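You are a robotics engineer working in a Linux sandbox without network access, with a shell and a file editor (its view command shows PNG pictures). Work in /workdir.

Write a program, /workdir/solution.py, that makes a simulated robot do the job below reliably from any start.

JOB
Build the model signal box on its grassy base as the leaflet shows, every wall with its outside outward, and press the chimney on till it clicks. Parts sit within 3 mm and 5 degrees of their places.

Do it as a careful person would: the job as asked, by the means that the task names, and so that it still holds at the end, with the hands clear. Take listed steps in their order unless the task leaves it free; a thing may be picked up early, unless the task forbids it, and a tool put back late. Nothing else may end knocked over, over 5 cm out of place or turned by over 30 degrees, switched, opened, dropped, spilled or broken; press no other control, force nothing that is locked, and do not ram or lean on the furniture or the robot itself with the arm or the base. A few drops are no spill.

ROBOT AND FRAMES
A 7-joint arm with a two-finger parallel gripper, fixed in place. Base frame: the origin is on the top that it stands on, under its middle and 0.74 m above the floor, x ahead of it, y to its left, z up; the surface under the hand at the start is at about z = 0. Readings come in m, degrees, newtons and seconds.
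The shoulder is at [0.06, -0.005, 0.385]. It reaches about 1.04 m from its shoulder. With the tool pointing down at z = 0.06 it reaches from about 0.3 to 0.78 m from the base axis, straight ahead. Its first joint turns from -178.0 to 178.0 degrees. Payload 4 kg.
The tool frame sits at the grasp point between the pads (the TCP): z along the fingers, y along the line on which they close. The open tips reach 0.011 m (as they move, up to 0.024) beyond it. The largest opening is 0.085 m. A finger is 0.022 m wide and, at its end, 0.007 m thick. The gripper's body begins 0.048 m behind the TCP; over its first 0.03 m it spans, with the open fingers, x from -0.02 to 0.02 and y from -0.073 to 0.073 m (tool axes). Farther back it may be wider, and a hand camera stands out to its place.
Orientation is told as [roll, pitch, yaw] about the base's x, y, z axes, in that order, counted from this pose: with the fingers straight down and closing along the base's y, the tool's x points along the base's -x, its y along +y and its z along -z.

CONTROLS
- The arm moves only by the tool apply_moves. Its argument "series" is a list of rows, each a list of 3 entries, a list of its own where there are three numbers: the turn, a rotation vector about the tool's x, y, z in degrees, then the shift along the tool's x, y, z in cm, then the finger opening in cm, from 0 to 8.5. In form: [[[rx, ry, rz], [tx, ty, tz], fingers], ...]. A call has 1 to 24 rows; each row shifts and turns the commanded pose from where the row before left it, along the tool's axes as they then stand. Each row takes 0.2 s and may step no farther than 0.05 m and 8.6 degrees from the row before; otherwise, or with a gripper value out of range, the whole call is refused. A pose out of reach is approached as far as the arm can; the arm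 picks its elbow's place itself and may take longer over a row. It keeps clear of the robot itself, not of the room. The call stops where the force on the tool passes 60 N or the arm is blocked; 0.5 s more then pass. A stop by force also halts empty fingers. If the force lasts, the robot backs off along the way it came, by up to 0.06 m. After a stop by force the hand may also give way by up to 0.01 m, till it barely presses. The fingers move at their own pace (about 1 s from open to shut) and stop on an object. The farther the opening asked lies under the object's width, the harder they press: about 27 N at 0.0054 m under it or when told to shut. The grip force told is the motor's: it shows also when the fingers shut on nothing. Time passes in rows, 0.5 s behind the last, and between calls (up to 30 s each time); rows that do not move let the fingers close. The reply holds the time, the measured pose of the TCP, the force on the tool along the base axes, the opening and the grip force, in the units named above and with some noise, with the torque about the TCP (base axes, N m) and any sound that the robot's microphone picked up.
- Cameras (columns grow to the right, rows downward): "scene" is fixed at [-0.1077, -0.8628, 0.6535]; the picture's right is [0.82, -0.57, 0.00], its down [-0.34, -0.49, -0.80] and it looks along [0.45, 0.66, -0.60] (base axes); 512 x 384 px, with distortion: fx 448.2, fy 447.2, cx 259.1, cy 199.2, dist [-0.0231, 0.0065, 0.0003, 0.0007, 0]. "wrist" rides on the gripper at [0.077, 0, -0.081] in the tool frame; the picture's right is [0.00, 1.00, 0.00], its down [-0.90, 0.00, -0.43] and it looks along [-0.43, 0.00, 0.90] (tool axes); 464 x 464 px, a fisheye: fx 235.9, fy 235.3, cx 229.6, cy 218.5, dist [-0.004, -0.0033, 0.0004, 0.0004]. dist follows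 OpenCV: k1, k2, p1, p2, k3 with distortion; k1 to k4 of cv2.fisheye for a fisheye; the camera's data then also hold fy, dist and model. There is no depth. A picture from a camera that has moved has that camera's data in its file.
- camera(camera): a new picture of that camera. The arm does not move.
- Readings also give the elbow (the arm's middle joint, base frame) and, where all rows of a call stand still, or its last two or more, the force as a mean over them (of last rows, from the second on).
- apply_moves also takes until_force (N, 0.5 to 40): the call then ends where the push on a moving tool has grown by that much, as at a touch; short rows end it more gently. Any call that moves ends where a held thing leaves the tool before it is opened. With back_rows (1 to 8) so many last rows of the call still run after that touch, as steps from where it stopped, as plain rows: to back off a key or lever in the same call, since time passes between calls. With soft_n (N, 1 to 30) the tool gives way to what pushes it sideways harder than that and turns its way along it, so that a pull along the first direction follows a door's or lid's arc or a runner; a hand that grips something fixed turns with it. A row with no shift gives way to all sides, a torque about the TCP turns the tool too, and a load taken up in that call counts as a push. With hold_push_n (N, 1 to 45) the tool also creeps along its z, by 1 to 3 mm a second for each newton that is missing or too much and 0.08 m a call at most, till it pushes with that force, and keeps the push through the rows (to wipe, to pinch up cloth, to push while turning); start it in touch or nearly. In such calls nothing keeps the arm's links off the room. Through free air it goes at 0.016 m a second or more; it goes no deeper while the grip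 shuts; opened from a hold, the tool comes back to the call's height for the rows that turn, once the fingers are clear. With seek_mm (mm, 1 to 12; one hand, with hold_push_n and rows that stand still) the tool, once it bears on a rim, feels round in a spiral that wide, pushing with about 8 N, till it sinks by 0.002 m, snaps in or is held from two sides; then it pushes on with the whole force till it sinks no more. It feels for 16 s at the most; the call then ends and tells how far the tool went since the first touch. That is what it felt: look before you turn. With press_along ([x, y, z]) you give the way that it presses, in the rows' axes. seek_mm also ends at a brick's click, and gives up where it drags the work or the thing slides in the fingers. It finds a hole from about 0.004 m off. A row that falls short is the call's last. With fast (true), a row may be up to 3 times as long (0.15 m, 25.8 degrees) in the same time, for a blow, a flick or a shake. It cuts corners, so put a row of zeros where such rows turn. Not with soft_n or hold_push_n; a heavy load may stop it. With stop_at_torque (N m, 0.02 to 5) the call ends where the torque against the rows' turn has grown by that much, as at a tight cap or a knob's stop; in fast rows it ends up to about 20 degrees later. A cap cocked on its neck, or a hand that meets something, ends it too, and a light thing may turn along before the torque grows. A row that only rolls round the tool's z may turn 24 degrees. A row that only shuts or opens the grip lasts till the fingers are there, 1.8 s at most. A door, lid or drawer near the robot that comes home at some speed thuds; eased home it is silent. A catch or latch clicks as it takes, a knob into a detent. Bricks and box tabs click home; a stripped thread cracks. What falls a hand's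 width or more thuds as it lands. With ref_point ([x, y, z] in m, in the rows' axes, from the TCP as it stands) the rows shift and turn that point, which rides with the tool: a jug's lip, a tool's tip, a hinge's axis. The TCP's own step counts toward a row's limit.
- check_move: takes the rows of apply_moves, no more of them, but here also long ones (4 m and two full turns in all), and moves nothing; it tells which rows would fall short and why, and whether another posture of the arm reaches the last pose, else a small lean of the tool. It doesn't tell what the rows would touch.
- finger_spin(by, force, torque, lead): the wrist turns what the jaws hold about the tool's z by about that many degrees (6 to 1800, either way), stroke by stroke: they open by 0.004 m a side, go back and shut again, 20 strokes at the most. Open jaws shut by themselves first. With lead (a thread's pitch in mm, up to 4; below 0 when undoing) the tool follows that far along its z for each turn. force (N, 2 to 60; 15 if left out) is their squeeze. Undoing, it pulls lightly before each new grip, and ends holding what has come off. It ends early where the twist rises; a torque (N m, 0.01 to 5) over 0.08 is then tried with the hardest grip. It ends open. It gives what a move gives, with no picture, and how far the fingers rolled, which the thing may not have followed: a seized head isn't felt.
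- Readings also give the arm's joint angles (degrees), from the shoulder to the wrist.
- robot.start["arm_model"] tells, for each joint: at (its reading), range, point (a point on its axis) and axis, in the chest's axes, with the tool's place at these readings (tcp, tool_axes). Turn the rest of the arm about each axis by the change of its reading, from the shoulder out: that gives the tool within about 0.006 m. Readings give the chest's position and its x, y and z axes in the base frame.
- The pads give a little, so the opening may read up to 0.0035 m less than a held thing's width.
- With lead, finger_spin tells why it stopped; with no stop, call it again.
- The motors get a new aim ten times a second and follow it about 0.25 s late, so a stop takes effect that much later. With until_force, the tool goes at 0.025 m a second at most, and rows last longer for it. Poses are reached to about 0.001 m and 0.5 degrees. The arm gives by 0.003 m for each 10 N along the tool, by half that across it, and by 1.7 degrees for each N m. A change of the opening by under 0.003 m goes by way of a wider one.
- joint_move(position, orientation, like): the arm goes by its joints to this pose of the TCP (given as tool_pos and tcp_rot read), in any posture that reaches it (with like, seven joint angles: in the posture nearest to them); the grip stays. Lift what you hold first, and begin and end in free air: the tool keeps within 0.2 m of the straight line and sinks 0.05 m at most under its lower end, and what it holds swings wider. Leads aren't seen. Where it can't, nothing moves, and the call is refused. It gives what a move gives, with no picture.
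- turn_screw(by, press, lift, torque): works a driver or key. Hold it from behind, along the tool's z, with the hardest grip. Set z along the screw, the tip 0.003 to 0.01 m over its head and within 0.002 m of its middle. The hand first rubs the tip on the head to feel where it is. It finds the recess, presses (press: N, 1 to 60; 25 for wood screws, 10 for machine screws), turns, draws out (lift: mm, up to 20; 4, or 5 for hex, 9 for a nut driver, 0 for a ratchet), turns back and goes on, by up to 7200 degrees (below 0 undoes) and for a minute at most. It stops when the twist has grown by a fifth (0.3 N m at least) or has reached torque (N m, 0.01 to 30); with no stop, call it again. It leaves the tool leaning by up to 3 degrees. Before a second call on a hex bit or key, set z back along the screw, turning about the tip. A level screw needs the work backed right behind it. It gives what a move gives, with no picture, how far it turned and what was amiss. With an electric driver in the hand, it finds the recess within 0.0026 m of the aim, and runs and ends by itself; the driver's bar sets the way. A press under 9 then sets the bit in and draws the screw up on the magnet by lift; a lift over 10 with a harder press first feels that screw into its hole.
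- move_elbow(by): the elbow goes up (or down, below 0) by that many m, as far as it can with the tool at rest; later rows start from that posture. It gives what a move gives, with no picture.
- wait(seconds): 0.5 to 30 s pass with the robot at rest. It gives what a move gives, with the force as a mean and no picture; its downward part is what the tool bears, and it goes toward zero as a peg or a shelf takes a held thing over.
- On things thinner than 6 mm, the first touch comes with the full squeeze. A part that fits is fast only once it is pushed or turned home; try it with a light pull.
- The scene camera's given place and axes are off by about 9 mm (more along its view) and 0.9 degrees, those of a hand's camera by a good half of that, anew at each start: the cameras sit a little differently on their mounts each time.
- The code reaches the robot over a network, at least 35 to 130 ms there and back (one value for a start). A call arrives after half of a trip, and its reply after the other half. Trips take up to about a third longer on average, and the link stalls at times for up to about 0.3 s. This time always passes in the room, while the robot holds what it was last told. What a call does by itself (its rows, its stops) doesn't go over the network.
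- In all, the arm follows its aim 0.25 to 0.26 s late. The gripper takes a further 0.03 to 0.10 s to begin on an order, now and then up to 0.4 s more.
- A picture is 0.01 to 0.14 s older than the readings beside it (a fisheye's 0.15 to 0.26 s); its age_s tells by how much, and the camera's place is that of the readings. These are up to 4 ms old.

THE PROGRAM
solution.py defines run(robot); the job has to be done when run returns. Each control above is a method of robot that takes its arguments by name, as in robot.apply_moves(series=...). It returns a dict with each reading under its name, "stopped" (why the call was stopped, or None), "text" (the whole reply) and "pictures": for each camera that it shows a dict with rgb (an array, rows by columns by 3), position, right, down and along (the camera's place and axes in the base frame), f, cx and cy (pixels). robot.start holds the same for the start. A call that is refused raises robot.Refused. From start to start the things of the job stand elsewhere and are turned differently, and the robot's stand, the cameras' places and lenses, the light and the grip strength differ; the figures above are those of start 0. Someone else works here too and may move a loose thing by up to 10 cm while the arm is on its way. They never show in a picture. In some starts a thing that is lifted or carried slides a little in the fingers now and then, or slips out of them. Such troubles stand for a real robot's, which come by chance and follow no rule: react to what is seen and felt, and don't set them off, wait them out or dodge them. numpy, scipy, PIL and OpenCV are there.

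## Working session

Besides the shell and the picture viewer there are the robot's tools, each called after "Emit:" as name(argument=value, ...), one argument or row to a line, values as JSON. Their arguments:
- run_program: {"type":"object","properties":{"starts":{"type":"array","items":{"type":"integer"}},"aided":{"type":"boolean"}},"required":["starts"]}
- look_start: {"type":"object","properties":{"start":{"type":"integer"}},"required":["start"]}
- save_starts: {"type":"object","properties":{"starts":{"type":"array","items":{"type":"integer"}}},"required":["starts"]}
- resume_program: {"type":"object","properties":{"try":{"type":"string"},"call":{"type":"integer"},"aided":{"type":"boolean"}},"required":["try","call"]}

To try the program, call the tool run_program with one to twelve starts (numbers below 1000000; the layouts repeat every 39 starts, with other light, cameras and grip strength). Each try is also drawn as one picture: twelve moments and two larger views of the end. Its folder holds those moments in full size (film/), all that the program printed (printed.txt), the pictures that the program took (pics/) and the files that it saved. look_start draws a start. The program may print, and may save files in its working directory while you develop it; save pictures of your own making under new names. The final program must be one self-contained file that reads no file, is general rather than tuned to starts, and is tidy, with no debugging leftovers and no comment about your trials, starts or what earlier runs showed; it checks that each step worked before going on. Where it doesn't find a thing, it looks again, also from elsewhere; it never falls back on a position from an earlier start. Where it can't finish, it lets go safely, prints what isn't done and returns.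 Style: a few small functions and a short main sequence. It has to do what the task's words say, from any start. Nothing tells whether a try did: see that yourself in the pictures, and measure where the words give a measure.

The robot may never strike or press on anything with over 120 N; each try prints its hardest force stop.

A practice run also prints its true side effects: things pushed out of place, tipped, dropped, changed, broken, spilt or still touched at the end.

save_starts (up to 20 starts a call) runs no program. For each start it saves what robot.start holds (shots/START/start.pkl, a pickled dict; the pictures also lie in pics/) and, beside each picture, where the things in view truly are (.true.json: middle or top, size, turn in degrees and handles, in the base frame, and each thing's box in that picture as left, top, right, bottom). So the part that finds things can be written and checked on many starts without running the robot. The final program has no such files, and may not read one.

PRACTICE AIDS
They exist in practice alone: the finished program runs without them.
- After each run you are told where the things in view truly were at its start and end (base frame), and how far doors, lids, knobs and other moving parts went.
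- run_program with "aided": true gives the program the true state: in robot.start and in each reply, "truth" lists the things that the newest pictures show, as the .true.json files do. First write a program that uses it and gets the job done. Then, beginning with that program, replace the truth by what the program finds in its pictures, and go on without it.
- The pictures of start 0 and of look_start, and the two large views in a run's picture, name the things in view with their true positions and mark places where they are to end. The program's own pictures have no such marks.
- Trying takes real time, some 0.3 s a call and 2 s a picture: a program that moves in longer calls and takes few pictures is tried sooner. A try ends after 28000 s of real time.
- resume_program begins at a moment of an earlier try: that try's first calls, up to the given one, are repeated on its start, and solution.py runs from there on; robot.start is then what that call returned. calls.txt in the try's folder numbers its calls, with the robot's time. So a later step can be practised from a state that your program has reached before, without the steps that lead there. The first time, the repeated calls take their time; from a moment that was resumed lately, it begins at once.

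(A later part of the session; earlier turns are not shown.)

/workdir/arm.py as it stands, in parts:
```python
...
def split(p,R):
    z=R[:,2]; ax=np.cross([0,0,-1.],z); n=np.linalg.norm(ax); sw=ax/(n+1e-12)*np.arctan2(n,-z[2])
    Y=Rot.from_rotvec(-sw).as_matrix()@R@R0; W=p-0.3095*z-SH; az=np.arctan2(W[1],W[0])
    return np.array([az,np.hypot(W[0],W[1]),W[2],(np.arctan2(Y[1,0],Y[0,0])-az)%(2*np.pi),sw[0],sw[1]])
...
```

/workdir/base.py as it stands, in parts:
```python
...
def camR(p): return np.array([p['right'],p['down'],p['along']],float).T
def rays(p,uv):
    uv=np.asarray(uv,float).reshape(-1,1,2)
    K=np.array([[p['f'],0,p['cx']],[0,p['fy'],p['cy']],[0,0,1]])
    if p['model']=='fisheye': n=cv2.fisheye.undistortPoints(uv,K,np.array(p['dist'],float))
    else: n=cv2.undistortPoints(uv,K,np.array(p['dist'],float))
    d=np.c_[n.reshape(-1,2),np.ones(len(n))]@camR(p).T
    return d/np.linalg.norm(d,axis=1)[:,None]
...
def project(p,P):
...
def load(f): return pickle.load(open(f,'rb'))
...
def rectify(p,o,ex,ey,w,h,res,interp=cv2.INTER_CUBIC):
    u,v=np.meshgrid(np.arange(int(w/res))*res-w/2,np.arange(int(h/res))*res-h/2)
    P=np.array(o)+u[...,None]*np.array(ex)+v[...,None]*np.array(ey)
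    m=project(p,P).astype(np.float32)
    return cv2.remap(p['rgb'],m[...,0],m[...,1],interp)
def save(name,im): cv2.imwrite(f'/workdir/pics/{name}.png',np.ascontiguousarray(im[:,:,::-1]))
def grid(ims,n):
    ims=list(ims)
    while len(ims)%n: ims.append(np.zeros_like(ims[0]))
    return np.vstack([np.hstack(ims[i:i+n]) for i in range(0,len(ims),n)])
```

View /workdir/pics/a.png

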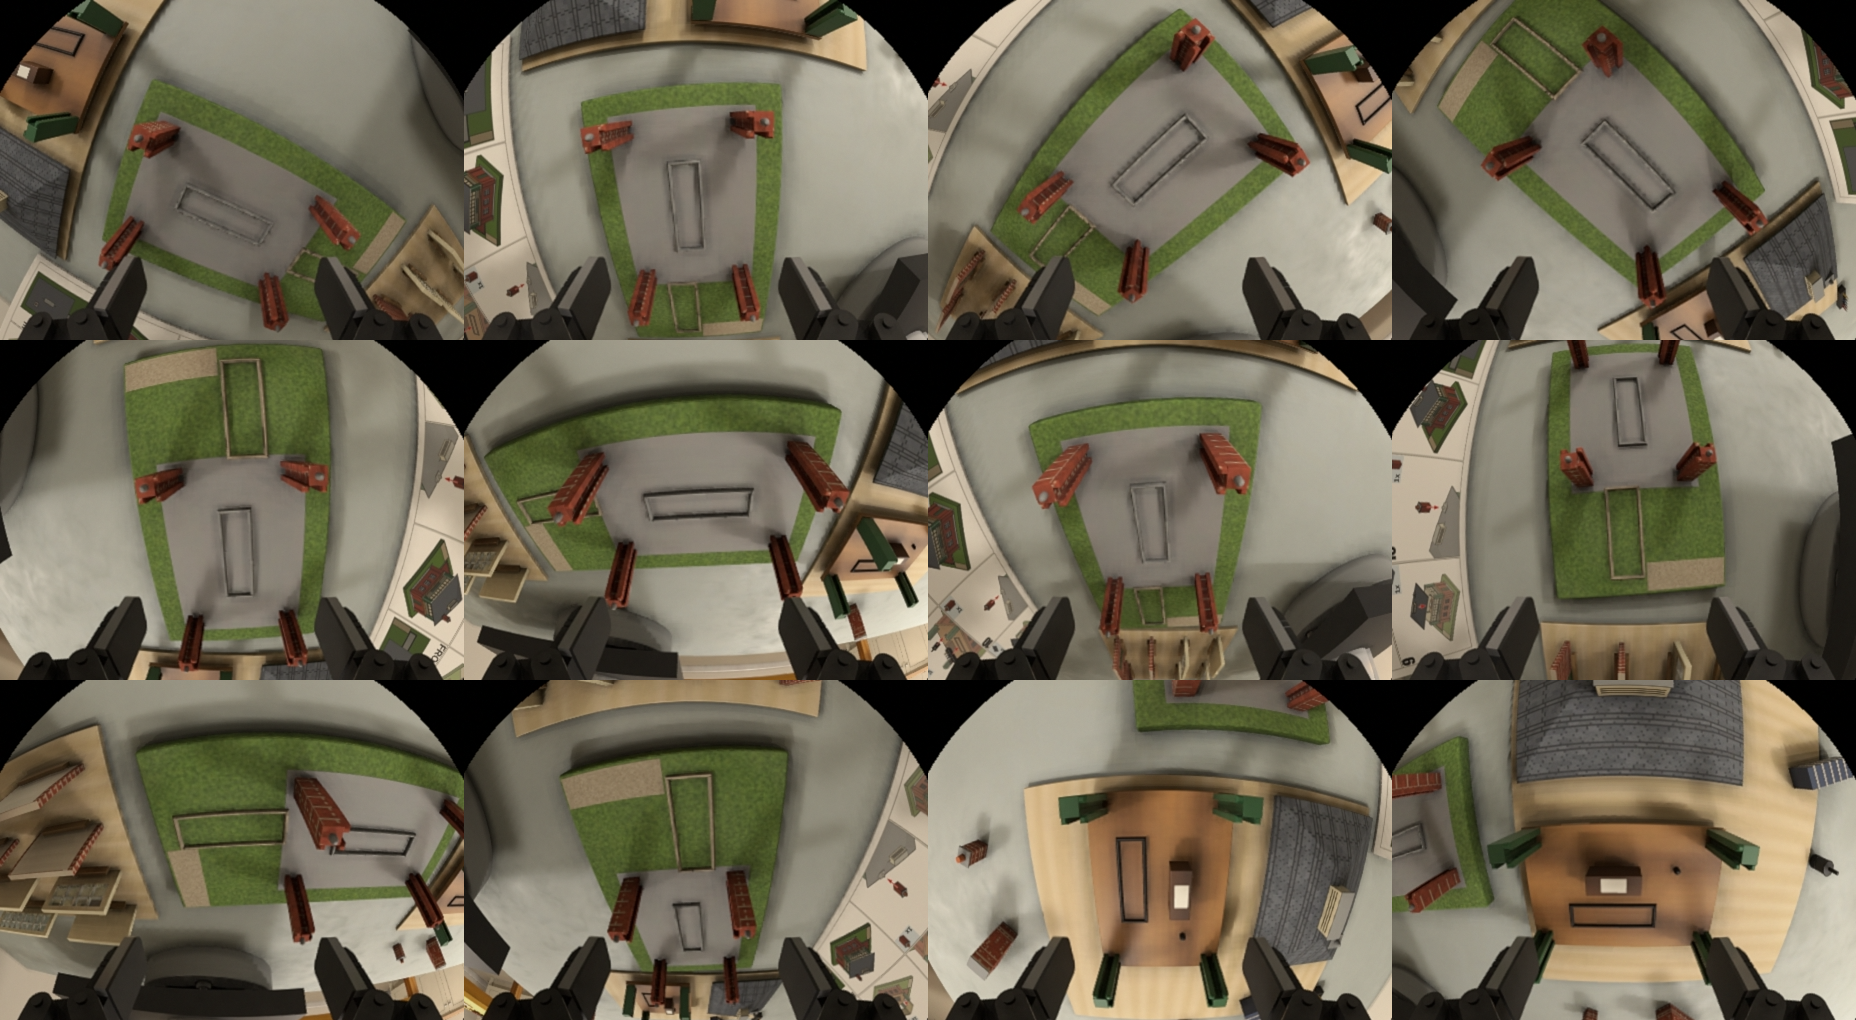

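```bash
cd /workdir; cat > ba.py <<'E'
from base import *
import glob,re
from scipy.optimize import least_squares
fs=sorted(glob.glob('runs/007_start0/*.pkl'),key=lambda f:int(re.findall(r'(\d+)\.pkl',f)[0]))
P=[load(f) for f in fs]
med=np.median([p['rgb'] for p in P],0); sd=np.std([p['rgb'].mean(2) for p in P],0)
mask=cv2.erode(((med.mean(2)>80)&(sd>12)).astype(np.uint8),np.ones((7,7)))
sift=cv2.SIFT_create(contrastThreshold=0.015,enable_precise_upscale=True)
F=[sift.detectAndCompute(cv2.cvtColor(p['rgb'],cv2.COLOR_RGB2GRAY),mask) for p in P]
M=[]
def cams(x):
    out=[]
    for p in P:
        q=dict(p); R=camR(p); R2=R@Rot.from_rotvec(x[3:6]).as_matrix()
        q.update(position=p['position']+R@x[:3],right=R2[:,0],down=R2[:,1],along=R2[:,2])
        if len(x)>6: q.update(f=p['f']+x[6],fy=p['fy']+x[7],cx=p['cx']+x[8],cy=p['cy']+x[9],dist=p['dist']+np.array([x[10],0,0,0]))
        out.append(q)
    return out
def epi(a,b,ua,ub):
    da,db=rays(a,ua),rays(b,ub); t=b['position']-a['position']; t=t/np.linalg.norm(t)
    return (np.cross(da,db)@t)/np.sqrt(np.linalg.norm(np.cross(da,t),axis=1)**2+np.linalg.norm(np.cross(db,t),axis=1)**2)*236
for i in range(len(P)):
    for j in range(i):
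        if np.linalg.norm(P[i]['position']-P[j]['position'])>0.25: continue
        m=[a for a,b in cv2.BFMatcher().knnMatch(F[i][1],F[j][1],k=2) if a.distance<0.7*b.distance]
        if len(m)<8: continue
        ua=np.array([F[i][0][a.queryIdx].pt for a in m]);ub=np.array([F[j][0][a.trainIdx].pt for a in m])
        ok=np.abs(epi(P[i],P[j],ua,ub))<15
        if ok.sum()>7: M.append((i,j,ua[ok],ub[ok]))
def res(x):
    C=cams(x); return np.concatenate([epi(C[i],C[j],a,b) for i,j,a,b in M])
x=np.zeros(6)
for fsn in(3,1,0.4):
    x=least_squares(res,x,loss='cauchy',f_scale=fsn,x_scale=0.003).x; r=res(x); print(len(r),x[:3]*1000,np.degrees(x[3:]),np.median(np.abs(r)))
pickle.dump(cams(x),open('cal0.pkl','wb'))
y=least_squares(res,np.r_[x,np.zeros(5)],loss='cauchy',f_scale=0.4,x_scale=[0.003]*6+[1]*4+[0.01]).x; r=res(y); print(y[:3]*1000,np.degrees(y[3:6]),y[6:],np.median(np.abs(r)))
E
python3 ba.py
```

```text
7217 [0.25100212 3.71881596 7.34639423] [ 0.03450518 -0.25651153 -0.227497  ] 0.2787443461404766
7217 [0.25808345 3.93482611 7.40159218] [ 0.09493809 -0.25768726 -0.22191571] 0.2732345526022323
7217 [0.26516856 3.95695322 7.39414001] [ 0.10219204 -0.25797213 -0.21887698] 0.27222962125100797
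[0.32558817 3.96117556 6.97397793] [ 0.05473247 -0.10505106 -0.20659816] [ 0.7690132   0.60747723  0.67661126  0.19064033 -0.00085845] 0.26513100206660223
```

```bash
cd /workdir
cat > ortho.py <<'E'
from base import *
C=load('cal0.pkl')
def frame(x,y,z,yaw):
    T=np.eye(4);T[:3,:3]=Rot.from_euler('z',yaw,degrees=True).as_matrix();T[:3,3]=np.array([x,y,z])/1000;return T
def ortho(views,T,o,w,h,res,ax='xy',step=10,label=''):
    E={'x':np.array([1.,0,0]),'y':np.array([0,1.,0]),'z':np.array([0,0,1.])}
    ex,ey=E[ax[0]],E[ax[1]]; o=np.array(o,float)
    ims=[rectify(v if isinstance(v,dict) else C[v],T[:3,:3]@o/1000+T[:3,3],T[:3,:3]@ex,-T[:3,:3]@ey,w/1000,h/1000,res/1000).astype(float) for v in views]
    im=np.clip(255*(np.median(ims,0)/255)**0.7,0,255).astype(np.uint8).copy()
    u0,v0=o@ex-w/2,o@ey+h/2
    for u in np.arange(np.ceil(u0/step)*step,u0+w,step):
        c=int(round((u-u0)/res)); im[::4,min(c,im.shape[1]-1)]=(0,255,255); cv2.putText(im,f'{u:.0f}',(c+1,10),0,0.35,(255,255,0),1)
    for v in np.arange(np.floor(v0/step)*step,v0-h,-step):
        r=int(round((v0-v)/res)); im[min(r,im.shape[0]-1),::4]=(0,255,255); cv2.putText(im,f'{v:.0f}',(0,r-1),0,0.35,(255,255,0),1)
    cv2.putText(im,label,(20,im.shape[0]-5),0,0.5,(255,255,255),1)
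    return im
E
python3 -c "
from ortho import *
T=frame(302,-117,0,-86)
a=ortho(range(10),T,(0,0,16),280,170,0.2,label='z16')
save('a',a)
ims=[]
for o,v in [((-31,42),[1,2,3,4,7,9]),((101,42),[0,1,2,3,5,6]),((-31,-42),[0,1,2,3,4,7,9]),((101,-42),[0,1,2,5,6])]:
  ims.append(ortho(v,T,(*o,73),36,36,0.1,step=5))
save('b',grid(ims,4))
"
```

```text
(no output)
```

View /workdir/pics/a.png

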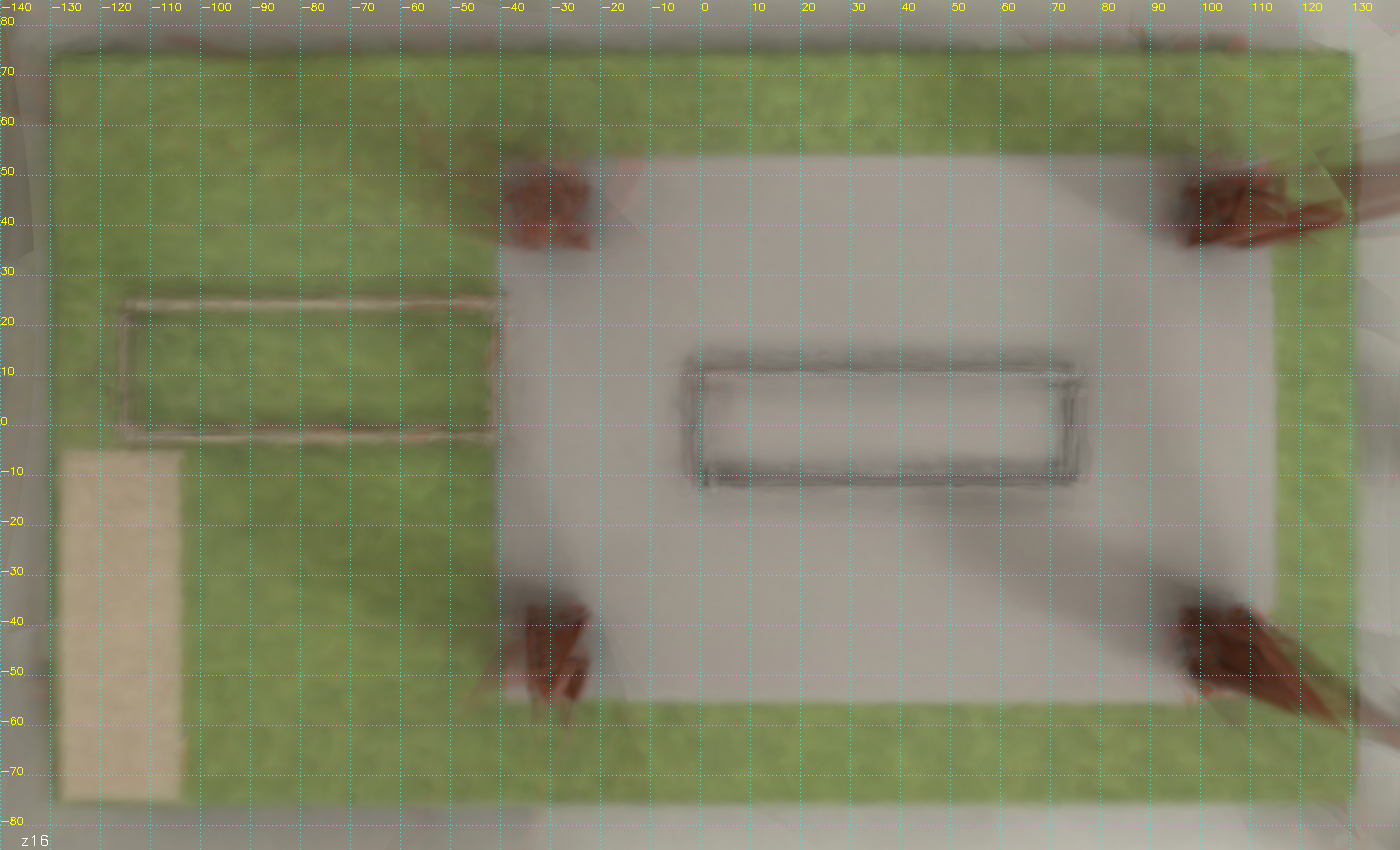

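View /workdir/pics/b.png

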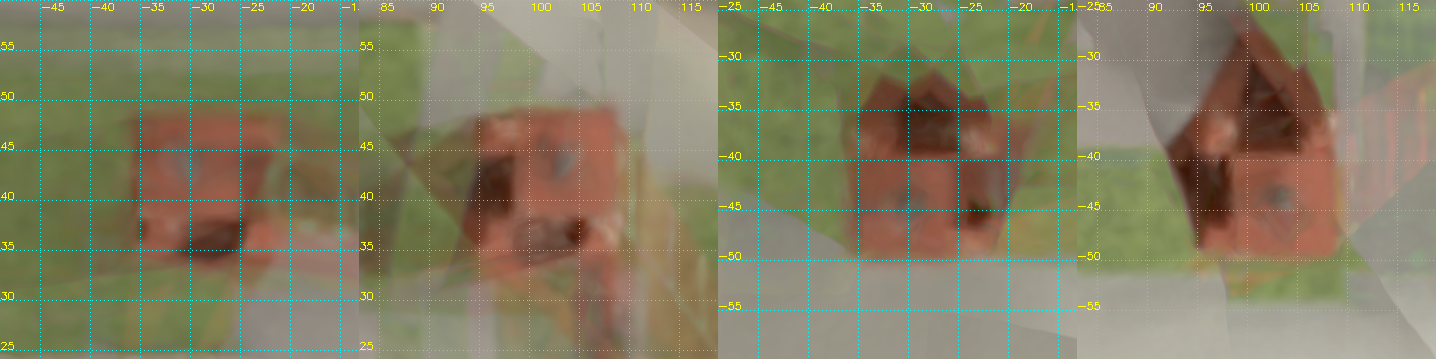

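```bash
cd /workdir; python3 -c "
from ortho import *
T=frame(252,-370,13,-90)
a=ortho(range(10,17),T,(0,0,5),160,120,0.2,label='z5')
b=ortho(range(10,17),T,(0,0,24),80,120,0.2,label='z24')
ims=[]
for o in [(-66,42),(66,42),(-66,-42),(66,-42)]:
  ims.append(ortho(range(10,17),T,(*o,56),30,30,0.1,step=5))
r1=np.hstack([a,b]); r2=grid(ims,4)
T=frame(393,-375,6,-90)
c=ortho(range(17,22),T,(0,0,5),180,130,0.25,label='z5')
d=ortho(range(17,22),T,(0,0,48),120,130,0.25,label='z48')
save('a',np.vstack([r1,r2,np.hstack([c,d])]))
def crop(k,c,half=0.05,n=340):
    p=C[k]; c=np.array(c)/1000; d=c-p['position']; d/=np.linalg.norm(d); ex=np.cross(d,[0,0,1.]); ex/=np.linalg.norm(ex); ey=np.cross(d,ex)
    im=rectify(p,c,ex,ey,2*half+1e-7,2*half+1e-7,2*half/n); im=(255*(im/255)**0.7).astype(np.uint8); cv2.putText(im,str(k),(3,15),0,0.5,(255,255,0)); return im[:n,:n]
ims=[crop(k,(393,-375,35),0.06) for k in (15,19,21,20)]+[crop(k,(463,-545,14),0.04) for k in (22,23,24,26)]+[crop(k,(367,-540,19),0.045) for k in (27,28,30,31)]+[crop(k,(281,-560,18),0.025) for k in (33,35)]+[crop(k,(84,-331,18),0.025) for k in (41,42)]+[crop(k,(71,-441,30),0.05) for k in (36,38,39,40)]
save('b',grid(ims,5))
"
```

```text
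(no output)
```

View /workdir/pics/a.png

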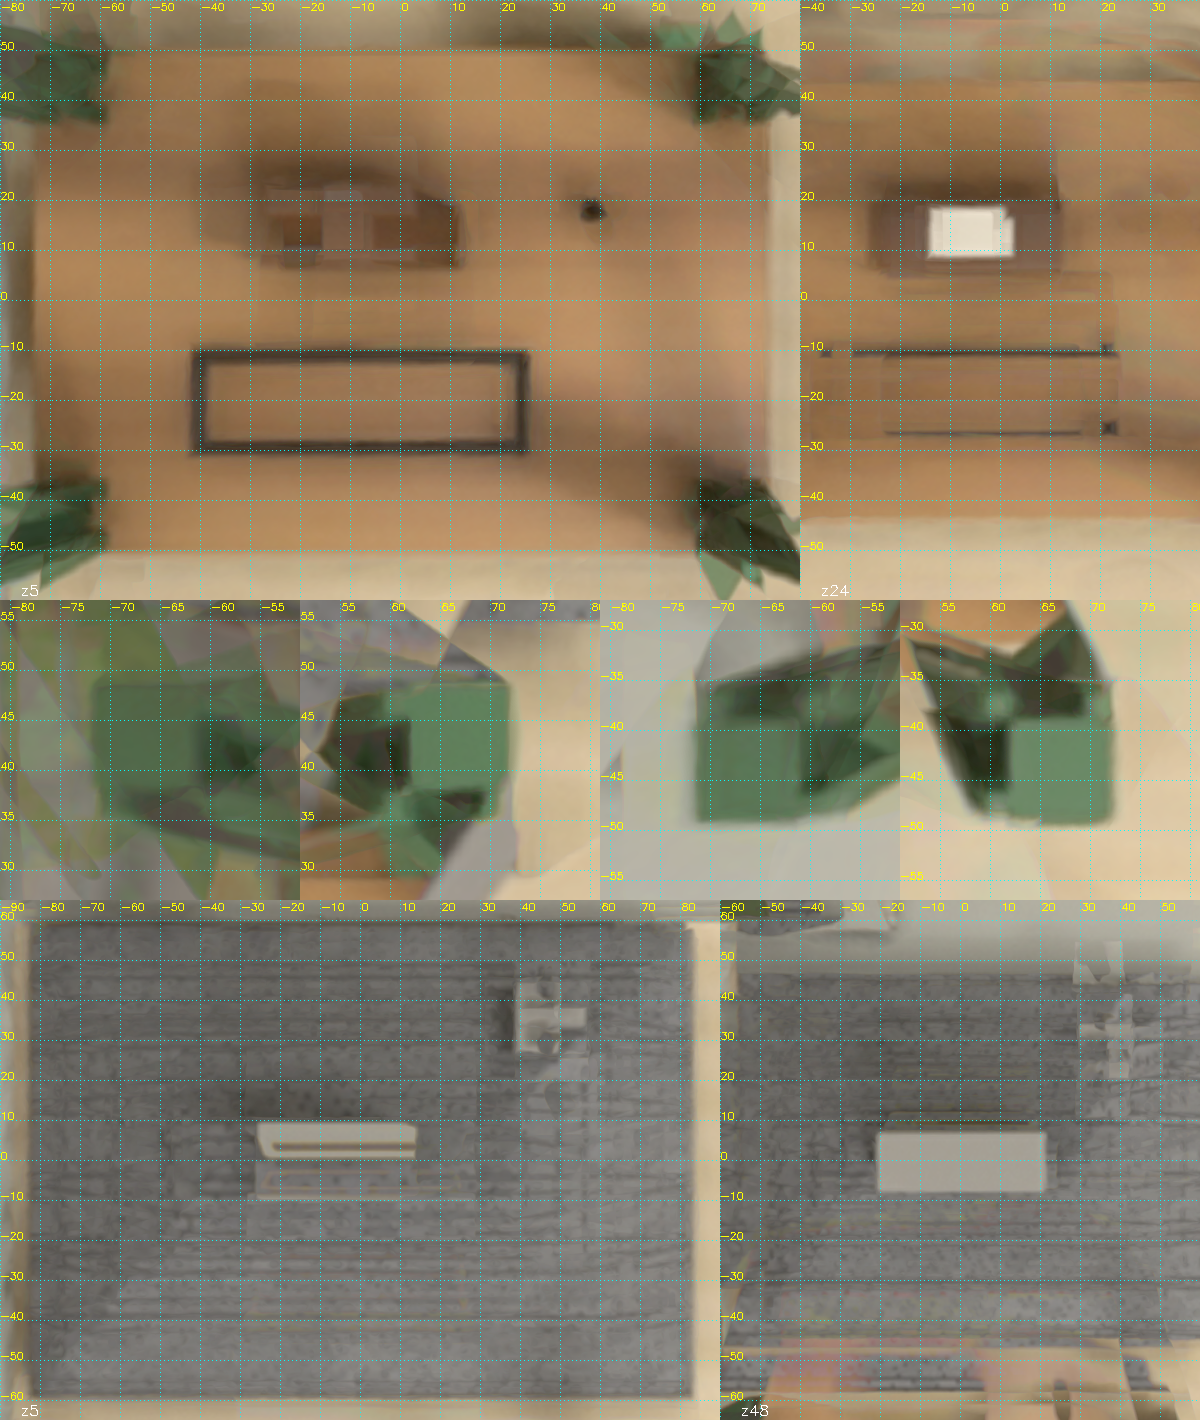

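View /workdir/pics/b.png

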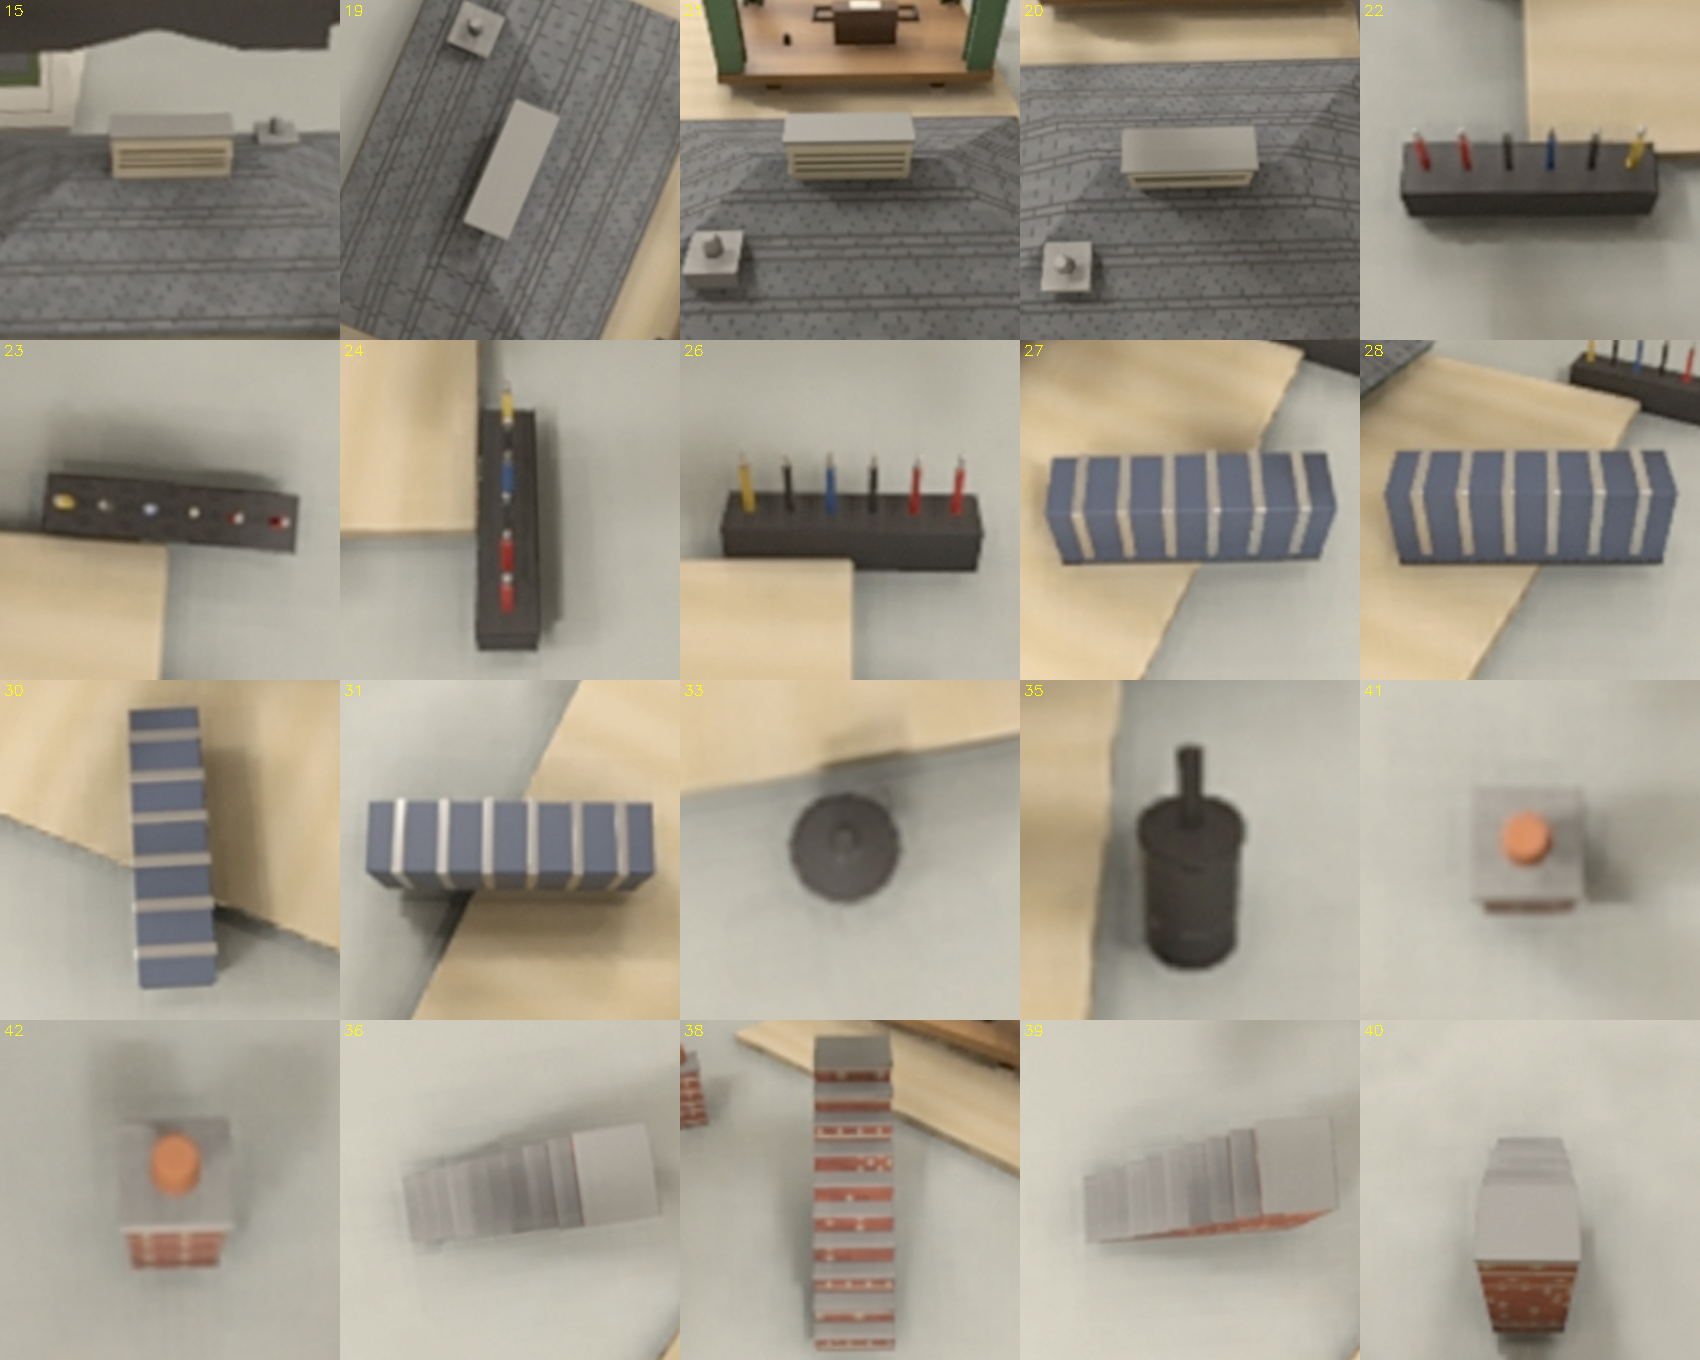

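```bash
cd /workdir; mkdir -p src; cat > src/10_geom.py <<'E'
import itertools
from dataclasses import dataclass

import cv2
import numpy as np
from numpy.linalg import inv, norm
from scipy.optimize import least_squares
from scipy.spatial.transform import Rotation


# ---------------------------------------------------------------- poses and solids

def pose(at=(0, 0, 0), **turns):
    """A 4x4 pose at a place, turned about its own axes in the order given."""
    T = np.eye(4)
    T[:3, 3] = at
    for axis, angle in turns.items():
        T[:3, :3] = T[:3, :3] @ Rotation.from_euler(axis, angle, degrees=True).as_matrix()
    return T


def twist(v):
    """Poses from rows of (shift, rotation vector in degrees)."""
    v = np.asarray(v, float)
    T = np.zeros(v.shape[:-1] + (4, 4))
    T[..., :3, :3] = Rotation.from_rotvec(v[..., 3:], degrees=True).as_matrix()
    T[..., :3, 3] = v[..., :3]
    T[..., 3, 3] = 1
    return T


def untwist(T):
    return np.r_[T[:3, 3], Rotation.from_matrix(T[:3, :3]).as_rotvec(degrees=True)]


def apart(A, B):
    """Distance and angle between two poses."""
    v = untwist(inv(A) @ B)
    return norm(v[:3]), norm(v[3:])


def moved(T, points):
    return points @ np.swapaxes(T[..., :3, :3], -1, -2) + T[..., None, :3, 3]


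def unit(v):
    return v / (norm(v, axis=-1, keepdims=True) + 1e-12)


def box(size, z, colour, at=(0, 0), top=None):
    """A solid is two rings of corners and a colour."""
    signs = np.array([(-.5, -.5), (.5, -.5), (.5, .5), (-.5, .5)])
    return [np.c_[signs * s + at, np.full(4, h)] for s, h in zip((size, top or size), z)] + [colour]


def drum(width, z, colour, at=(0, 0), sides=16):
    a = np.arange(sides) * 2 * np.pi / sides
    return [np.c_[np.c_[np.cos(a), np.sin(a)] * width / 2 + at, np.full(sides, h)] for h in z] + [colour]


def slab(outline, x, colour):
    """An outline in y and z, drawn out along x."""
    return [np.c_[np.full(len(outline), v), outline] for v in x] + [colour]


class Shape:
    """A union of convex solids, with points along its edges and over its faces."""

    def __init__(self, solids, step=3.0):
        planes, self.first, colours, edges, skin = [], [], [], [], []
        for low, high, colour in solids:
            n, k = len(low), len(planes)
            faces = [np.array([low[i], low[(i + 1) % n], high[(i + 1) % n], high[i]]) for i in range(n)] + [low, high]
            for corners in faces:
                middle = corners.mean(0)
                areas = np.cross(corners - middle, np.roll(corners, -1, 0) - middle) / 2
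                normal = unit(areas.sum(0))
                normal *= np.sign(normal @ (middle - np.r_[low, high].mean(0)))
                skin += [(p, len(planes), a) for p, a in spread(corners, norm(areas, axis=1), step)]
                planes.append(np.r_[normal, -normal @ middle])
            for i in range(n):
                j = (i + 1) % n
                for a, b, f, g in ((low[i], low[j], i, n), (high[i], high[j], i, n + 1), (low[j], high[j], i, j)):
                    count = max(1, round(norm(b - a) / min(step, 2.5)))
                    edges += [(a + (b - a) * (t + .5) / count, unit(b - a), k + f, k + g) for t in range(count)]
            self.first.append(k)
            colours += [COLOUR_NAMES.index(colour)] * len(faces)
        self.planes, self.colours = np.array(planes), np.array(colours)
        self.owner = np.searchsorted(self.first, np.arange(len(planes)), 'right') - 1
        self.corners = np.vstack([ring for solid in solids for ring in solid[:2]])
        self.middle = (self.corners.min(0) + self.corners.max(0)) / 2
        self.radius = norm(self.corners - self.middle, axis=1).max()
        edges = [np.array(column) for column in zip(*edges)]
        self.edges = [column[self.distance(edges[0]) > -0.05] for column in edges]
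        points, face, area = (np.array(column) for column in zip(*skin))
        outer = self.distance(points + 0.05 * self.planes[face, :3]) > 0
        self.points, self.face, self.area = points[outer], face[outer], area[outer]

    def distance(self, points):
        """Distance of points from the surface, at least; negative inside."""
        height = points @ self.planes[:, :3].T + self.planes[:, 3]
        return np.maximum.reduceat(height, self.first, axis=1).min(1)

    def cast(self, eye, rays):
        """For each ray the distance to the first face that it meets (or infinity) and that face."""
        slope = (rays @ self.planes[:, :3].T + 1e-9).astype(np.float32)
        t = -(self.planes[:, :3] @ eye + self.planes[:, 3]).astype(np.float32) / slope
        front = np.where(slope < 0, t, -np.inf)
        enter = np.maximum.reduceat(front, self.first, axis=1)
        leave = np.minimum.reduceat(np.where(slope > 0, t, np.inf), self.first, axis=1)
        depth = np.where((enter < leave) & (enter > 0), enter, np.inf)
        return depth.min(1), np.where(self.owner == depth.argmin(1)[:, None], front, -np.inf).argmax(1)


def spread(corners, areas, step):
    """Evenly spread points on a convex face, each with the area that it stands for."""
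    middle = corners.mean(0)
    for a, b, area in zip(corners, np.roll(corners, -1, 0), areas):
        count = int(np.ceil(area / step ** 2))
        for i in range(count):
            out, along = np.sqrt((i + .5) / count), (.5 + i * .618034) % 1
            yield middle + out * (a + along * (b - a) - middle), area / count
E
cat > dims.py <<'E'
# dev: fit part dimensions
import sys,pickle
COLOUR_NAMES='table board grass slab path brick stone wood green desk paper black blue steel slate cream pot red yellow sheet hand plaster'.split()
exec(open('src/10_geom.py').read())
from base import load,save,grid,project,rays,rectify
GAMMA=float(sys.argv[2]) if len(sys.argv)>2 else 1.0
C=load('cal0.pkl')
for p in C: p['position']=p['position']*1000; p['lin']=((p['rgb']/255.)**GAMMA).astype(np.float32)
med=np.median([p['rgb'] for p in C],0).mean(2); MASK=cv2.erode((med>75).astype(np.uint8),np.ones((9,9)))
def matches(S,T,p,reach,clear=2.0):
    eye=moved(inv(T),p['position'][None])[0]; P,tan,f,g=S.edges
    up=S.planes[:,:3]@eye+S.planes[:,3]>0
    keep=(up[f]!=up[g])|(up[f]&((S.planes[f,:3]*S.planes[g,:3]).sum(1)<0.88))
    idx=np.flatnonzero(keep); P,tan=P[keep],tan[keep]
    uv=project(p,moved(T,P)); t=project(p,moved(T,P+tan*0.5))-uv; ln=norm(t,axis=1); t=unit(t); n=t[:,::-1]*[1,-1]
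    ok=(uv>4).all(1)&(uv<459).all(1)&(ln>0.15); ok[ok]=MASK[uv[ok,1].astype(int),uv[ok,0].astype(int)]>0
    d=norm(P-eye,axis=1); ok&=S.cast(eye,unit(P-eye))[0]>d-0.3
    idx,P,uv,n,t=idx[ok],P[ok],uv[ok],n[ok],t[ok]
    if not len(P): return None
    side=[S.cast(eye,rays(p,uv+n*s)@T[:3,:3]) for s in(-clear,-.5,.5,clear)]
    key=[np.where(np.isfinite(d)[:,None],np.c_[S.colours[f],S.planes[f,:3]],-1) for d,f in side]
    same=lambda a,b:norm(a-b,axis=1)<0.5
    ok=same(key[0],key[1])&same(key[2],key[3])&~same(key[1],key[2])
    s=np.arange(-reach-1,reach+1.01,0.5)
    m=(uv[:,None,None]+n[:,None,None]*s[:,None,None]+t[:,None,None]*np.array([-1.5,0,1.5])[:,None]).astype(np.float32).reshape(len(uv),-1,2)
    prof=cv2.remap(p['lin'],m[...,0],m[...,1],cv2.INTER_CUBIC).reshape(len(uv),len(s),3,3).mean(2)
    G=norm(prof[:,2:]-prof[:,:-2],axis=2); s=s[1:-1]
    k=(G*np.exp(-.5*(s/reach/1.2)**2))[:,1:-1].argmax(1)+1; r=np.arange(len(k)); a,b,c=G[r,k-1],G[r,k],G[r,k+1]
    ok&=(b>=a)&(b>=c)&(b/(prof[r,k+1].mean(1)+0.03)>0.06*GAMMA)
    off=s[k]+0.5*0.5*(a-c)/(a-2*b+c-1e-9)
    return idx[ok],(uv+n*off[:,None])[ok],n[ok]
def solve(build,par,T,views,free,name,reaches=(4,3,2,1.5,1.5),tilt=False,fixz=True):
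    par=dict(par)
    for reach in reaches:
        S=Shape(build(**par)); M=[(C[v],matches(S,T,C[v],reach)) for v in views]; M=[(p,m) for p,m in M if m is not None]
        D=[]
        for k in free:
            for h in (1e-4,-1e-4,3e-3):
                S2=Shape(build(**{**par,k:par[k]+h}))
                if len(S2.edges[0])==len(S.edges[0]): D.append((S2.edges[0]-S.edges[0])/h); break
            else: print('topology',k); D.append(0*S.edges[0])
        D=np.array(D).reshape(len(free),-1,3) if free else np.zeros((0,len(S.edges[0]),3))
        def res(x):
            P=moved(T@twist(x[:6]),S.edges[0]+np.tensordot(x[6:],D,1))
            return np.r_[np.concatenate([((project(p,P[i])-uv)*n).sum(1) for p,(i,uv,n) in M]),x[2]*(30 if fixz else .01),x[3:5]*(.01 if tilt else 100),x[6:]*0.05]
        o=least_squares(res,np.zeros(6+len(free)),loss='cauchy',f_scale=reach/4); x=o.x
        T=T@twist(x[:6]); par.update({k:par[k]+v for k,v in zip(free,x[6:])})
    print(name,'n',len(o.fun),'mad %.2f'%np.median(np.abs(o.fun)),untwist(T).round(2),{k:round(float(par[k]),2) for k in free})
    return Shape(build(**par)),T,par
def overlay(S,T,v,n=460,allm=True):
    p=C[v]; c=moved(T,S.middle[None])[0]; uv=project(p,moved(T,S.corners)); lo,hi=uv.min(0)-6,uv.max(0)+6; z=n/(hi-lo).max(); mid=(lo+hi)/2
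    A=np.array([[z,0,n/2-z*mid[0]],[0,z,n/2-z*mid[1]]]); im=(255*(cv2.warpAffine(p['rgb'],A,(n,n),flags=cv2.INTER_CUBIC)/255)**0.7).astype(np.uint8)
    eye=moved(inv(T),p['position'][None])[0]; P,tan,f,g=S.edges; up=S.planes[:,:3]@eye+S.planes[:,3]>0
    keep=(up[f]!=up[g])|(up[f]&((S.planes[f,:3]*S.planes[g,:3]).sum(1)<0.95)); P=P[keep]; P=P[S.cast(eye,unit(P-eye))[0]>norm(P-eye,axis=1)-0.3]
    for u in project(p,moved(T,P))@A[:,:2].T+A[:,2]: cv2.circle(im,tuple(np.round(u).astype(int)),1,(0,255,255),-1)
    return im
def posts(z,colour,cx=0,ox=72.3,oy=49.3,ex=62,ey=39,lx=58.5,ly=35.5,sw=7,wx=65.8,wy=42.8):
    out=[]
    def b(x0,x1,y0,y1): out.append(box((x1-x0,y1-y0),z,colour,(cx+sx*(x0+x1)/2,sy*(y0+y1)/2)))
    for sx in(-1,1):
        for sy in(-1,1):
            b(ex,ox,ey,oy); b(lx,ex,wy+sw/2,oy); b(wx+sw/2,ox,ly,ey); b(lx,wx-sw/2,ly,wy-sw/2)
    return out
def rim(size,z,colour,at,t=2):
    return [box((size[0]+2*t,t),z,colour,(at[0],at[1]+s*(size[1]+t)/2)) for s in(-1,1)]+[box((t,size[1]),z,colour,(at[0]+s*(size[0]+t)/2,at[1])) for s in(-1,1)]
def base(L,W,H,cx,sl,sw_,sx,ph,ox,oy,ex,ey,sw,wx,wy,lx,ly,px,py,pl,pw):
    return [box((L,W),(0,H),'grass'),box((sl,sw_),(H,H+.2),'slab',(sx,0)),box((pl,pw),(H,H+.2),'path',(px,py))]+posts((H+.2,ph),'brick',cx,ox,oy,ex,ey,lx,ly,sw,wx,wy)+rim((72,20),(H+.2,H+3),'slab',(36,0))+rim((72,24),(H+.2,H+3),'path',(-77.5,11))+[drum(4,(ph,ph+6),'stone',(cx+a*67,b*44),8) for a in(-1,1) for b in(-1,1)]
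def floor(L,W,H,ph,ox,oy,ex,ey,sw,wx,wy,lx,ly,dx,dy,dl,dw,dh,rx,ry,rl,rw,rt,rh,px,py,pd,pz,ql,qw):
    return [box((L,W),(0,H),'wood'),box((dl,dw),(H,dh),'desk',(dx,dy)),box((ql,qw),(dh,dh+.4),'paper',(dx,dy))]+posts((H,ph),'green',0,ox,oy,ex,ey,lx,ly,sw,wx,wy)+rim((rl,rw),(H,rh),'black',(rx,ry),rt)+[drum(pd,(H,pz),'black',(px,py),8)]
def roof(L,W,z0,z1,tl,tw,z2,vl,vw,cl,cw,z3,z4,sx,sy,ss,sz,pd,pz):
    return [box((L,W),(z0,z1),'slate'),box((L,W),(z1,z2),'slate',top=(tl,tw)),box((vl,vw),(z2-3,z3),'cream'),box((cl,cw),(z3,z4),'stone'),box((ss,ss),(10,sz),'stone',(sx,sy)),drum(pd,(sz,pz),'stone',(sx,sy),8)]
def lever(L,W,H,d,top,p):
    return [box((L,W),(0,H),'black')]+[drum(d,(H,top),c,((i-2.5)*p,0),6) for i,c in enumerate('red red black blue black yellow'.split())]
def lock(L,W,H,p,t,e,z0):
    return [box((L,W),(0,H),'blue')]+[box((t,W+2*e),(z0,H+e),'steel',((i-2.5)*p,0)) for i in range(6)]
def stove(d,h,d2,h2,d3,h3): return [drum(d,(0,h),'black'),drum(d2,(h,h2),'black'),drum(d3,(h2,h3),'black')]
def chim(d,h,d2,h2,d3,h3): return [box((d,d),(0,h),'brick'),box((d2,d2),(h,h2),'stone'),drum(d3,(h2,h3),'pot')]
def stair(L,W,H,run,t,N=10):
    out=[]
    for i in range(N):
        x0=-L/2+i*run; x1=L/2 if i==N-1 else x0+run; z=H*(i+1)/N
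        out+=[box((x1-x0,W),(0,z),'brick',((x0+x1)/2,0)),box((x1-x0,W),(z,z+t),'stone',((x0+x1)/2,0))]
    return out
J={'base':(base,dict(L=260,W=150,H=16,cx=36.3,sl=156,sw_=110,sx=36.5,ph=73,ox=72.3,oy=49.3,ex=62,ey=39,lx=58.5,ly=35.5,sw=6.8,wx=65.8,wy=42.8,px=-116,py=-40,pl=24,pw=70),pose((302,-117,0),z=-86),range(10),''),
'floor':(floor,dict(L=146,W=100,H=6,ph=56,ox=72.3,oy=49.3,ex=62,ey=39,lx=58.5,ly=35.5,sw=6.8,wx=65.8,wy=42.8,dx=-6,dy=14,dl=34,dw=14,dh=28,rx=-8,ry=-20,rl=62,rw=16,rt=2,rh=9,px=38,py=18,pd=4,pz=12,ql=14,qw=9),pose((252,-370,13),z=-90),list(range(10,17))+[17,20,21],''),
'roof':(roof,dict(L=162,W=116,z0=4,z1=7,tl=56,tw=10,z2=32,vl=40,vw=13,cl=42,cw=15,z3=46,z4=48,sx=42,sy=30,ss=16,sz=27,pd=5,pz=33),pose((393,-375,6),z=-90),[15,17,18,19,20,21],''),
'lever':(lever,dict(L=60,W=14,H=12,d=2.6,top=26,p=10),pose((463,-545,0),z=89),range(22,32),'d top p'),
'lock':(lock,dict(L=70,W=18,H=26,p=10,t=2,e=.3,z0=2),pose((367,-540,6),z=-65),range(25,33),'t e z0'),
'stove':(stove,dict(d=15,h=22,d2=16,h2=24,d3=3.6,h3=36),pose((281,-560,0)),[27,28,29,30,31,32,33,34,35],''),
'chim':(chim,dict(d=14,h=26,d2=16,h2=28,d3=7,h3=35),pose((84,-331,0),z=61),[10,37,38,40,41,42,43],''),
'stair':(stair,dict(L=70,W=22,H=60,run=6,t=.8),pose((71,-441,0),z=43),range(36,44),'t')}
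if __name__=='__main__':
    ims=[]
    for k in sys.argv[1].split(','):
        b,par,T,views,fixed=J[k]; views=list(views)
        S,T,_=solve(b,par,T,views,[],k,(4,3)); S,T,par=solve(b,par,T,views,[q for q in par if q not in fixed.split()],k)
        ims+=[overlay(S,T,views[int(i)]) for i in np.linspace(0,len(views)-1,4)]
    save('a',grid(ims,4))
E
time python3 dims.py base,floor,roof; python3 dims.py base,floor,roof 2.2 && python3 dims.py base,floor,roof >/dev/null
```

```text
base n 9723 mad 0.62 [ 3.0171e+02 -1.1762e+02  9.4000e-01  1.3000e-01 -1.7000e-01 -8.6080e+01] {}
base n 8733 mad 0.23 [ 3.0176e+02 -1.1798e+02  9.6000e-01  5.0000e-02 -5.0000e-02 -8.5980e+01] {'L': 258.46, 'W': 148.66, 'H': 17.1, 'cx': 35.65, 'sl': 154.02, 'sw_': 107.75, 'sx': 35.78, 'ph': 73.12, 'ox': 71.94, 'oy': 48.87, 'ex': 61.56, 'ey': 38.46, 'lx': 58.14, 'ly': 35.03, 'sw': 6.1, 'wx': 64.97, 'wy': 41.94, 'px': -115.2, 'py': -38.78, 'pl': 23.82, 'pw': 68.42}
floor n 5136 mad 0.51 [ 2.5152e+02 -3.7024e+02  1.2970e+01  5.0000e-02 -3.1000e-01 -8.9970e+01] {}
floor n 4964 mad 0.18 [ 2.5169e+02 -3.7034e+02  1.3000e+01 -9.0000e-02 -7.0000e-02 -8.9970e+01] {'L': 145.72, 'W': 99.84, 'H': 6.41, 'ph': 56.25, 'ox': 71.82, 'oy': 48.86, 'ex': 61.53, 'ey': 38.47, 'lx': 58.07, 'ly': 35.13, 'sw': 7.97, 'wx': 65.61, 'wy': 42.87, 'dx': -5.97, 'dy': 13.17, 'dl': 35.56, 'dw': 13.6, 'dh': 27.27, 'rx': -8.06, 'ry': -20.0, 'rl': 60.94, 'rw': 14.96, 'rt': 3.07, 'rh': 7.12, 'px': 37.94, 'py': 17.96, 'pd': 4.73, 'pz': 10.87, 'ql': 16.37, 'qw': 9.07}
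roof n 3206 mad 0.38 [ 392.75 -375.11    8.37    0.      0.    -90.07] {}
roof n 2678 mad 0.23 [ 3.9289e+02 -3.7511e+02  8.3700e+00  1.0000e-01 -9.0000e-02 -9.0040e+01] {'L': 162.48, 'W': 116.85, 'z0': 5.08, 'z1': 6.52, 'tl': -13.24, 'tw': -68.28, 'z2': 56.5, 'vl': 39.73, 'vw': 13.98, 'cl': 41.7, 'cw': 15.0, 'z3': 45.78, 'z4': 45.78, 'sx': 42.04, 'sy': 31.87, 'ss': 16.02, 'sz': 22.9, 'pd': 3.58, 'pz': 30.67}
base n 9574 mad 0.63 [ 3.0168e+02 -1.1764e+02  1.0000e+00  8.0000e-02 -1.0000e-01 -8.6070e+01] {}
base n 8507 mad 0.22 [ 3.0173e+02 -1.1808e+02  1.0200e+00  7.0000e-02 -1.0000e-02 -8.5980e+01] {'L': 258.36, 'W': 148.97, 'H': 17.04, 'cx': 35.51, 'sl': 153.81, 'sw_': 107.56, 'sx': 35.68, 'ph': 73.18, 'ox': 72.02, 'oy': 48.92, 'ex': 61.66, 'ey': 38.66, 'lx': 58.01, 'ly': 34.91, 'sw': 6.23, 'wx': 64.96, 'wy': 41.93, 'px': -115.32, 'py': -38.93, 'pl': 23.64, 'pw': 68.53}
floor n 4886 mad 0.56 [ 2.5142e+02 -3.7029e+02  1.3000e+01  0.0000e+00 -2.5000e-01 -8.9980e+01] {}
floor n 4840 mad 0.20 [ 2.5164e+02 -3.7037e+02  1.3020e+01 -1.7000e-01 -6.0000e-02 -8.9980e+01] {'L': 145.72, 'W': 99.71, 'H': 6.39, 'ph': 56.33, 'ox': 71.93, 'oy': 48.95, 'ex': 61.71, 'ey': 38.59, 'lx': 57.98, 'ly': 34.95, 'sw': 8.58, 'wx': 66.04, 'wy': 43.06, 'dx': -6.0, 'dy': 13.13, 'dl': 35.82, 'dw': 13.79, 'dh': 27.29, 'rx': -8.1, 'ry': -19.95, 'rl': 60.41, 'rw': 14.48, 'rt': 3.55, 'rh': 7.36, 'px': 37.84, 'py': 18.01, 'pd': 5.22, 'pz': 11.06, 'ql': 15.79, 'qw': 8.62}
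roof n 3179 mad 0.38 [ 392.62 -375.11    8.57    0.     -0.    -90.08] {}
roof n 2810 mad 0.20 [ 3.9255e+02 -3.7515e+02  8.5700e+00 -8.0000e-02  9.0000e-02 -9.0030e+01] {'L': 161.87, 'W': 115.31, 'z0': 3.81, 'z1': 7.21, 'tl': -11.46, 'tw': -63.47, 'z2': 56.24, 'vl': 39.55, 'vw': 13.74, 'cl': 42.43, 'cw': 13.65, 'z3': 44.62, 'z4': 44.53, 'sx': 42.02, 'sy': 32.14, 'ss': 15.7, 'sz': 22.95, 'pd': 6.25, 'pz': 35.29}
real	0m52.636s
user	1m34.589s
sys	0m0.544s
```

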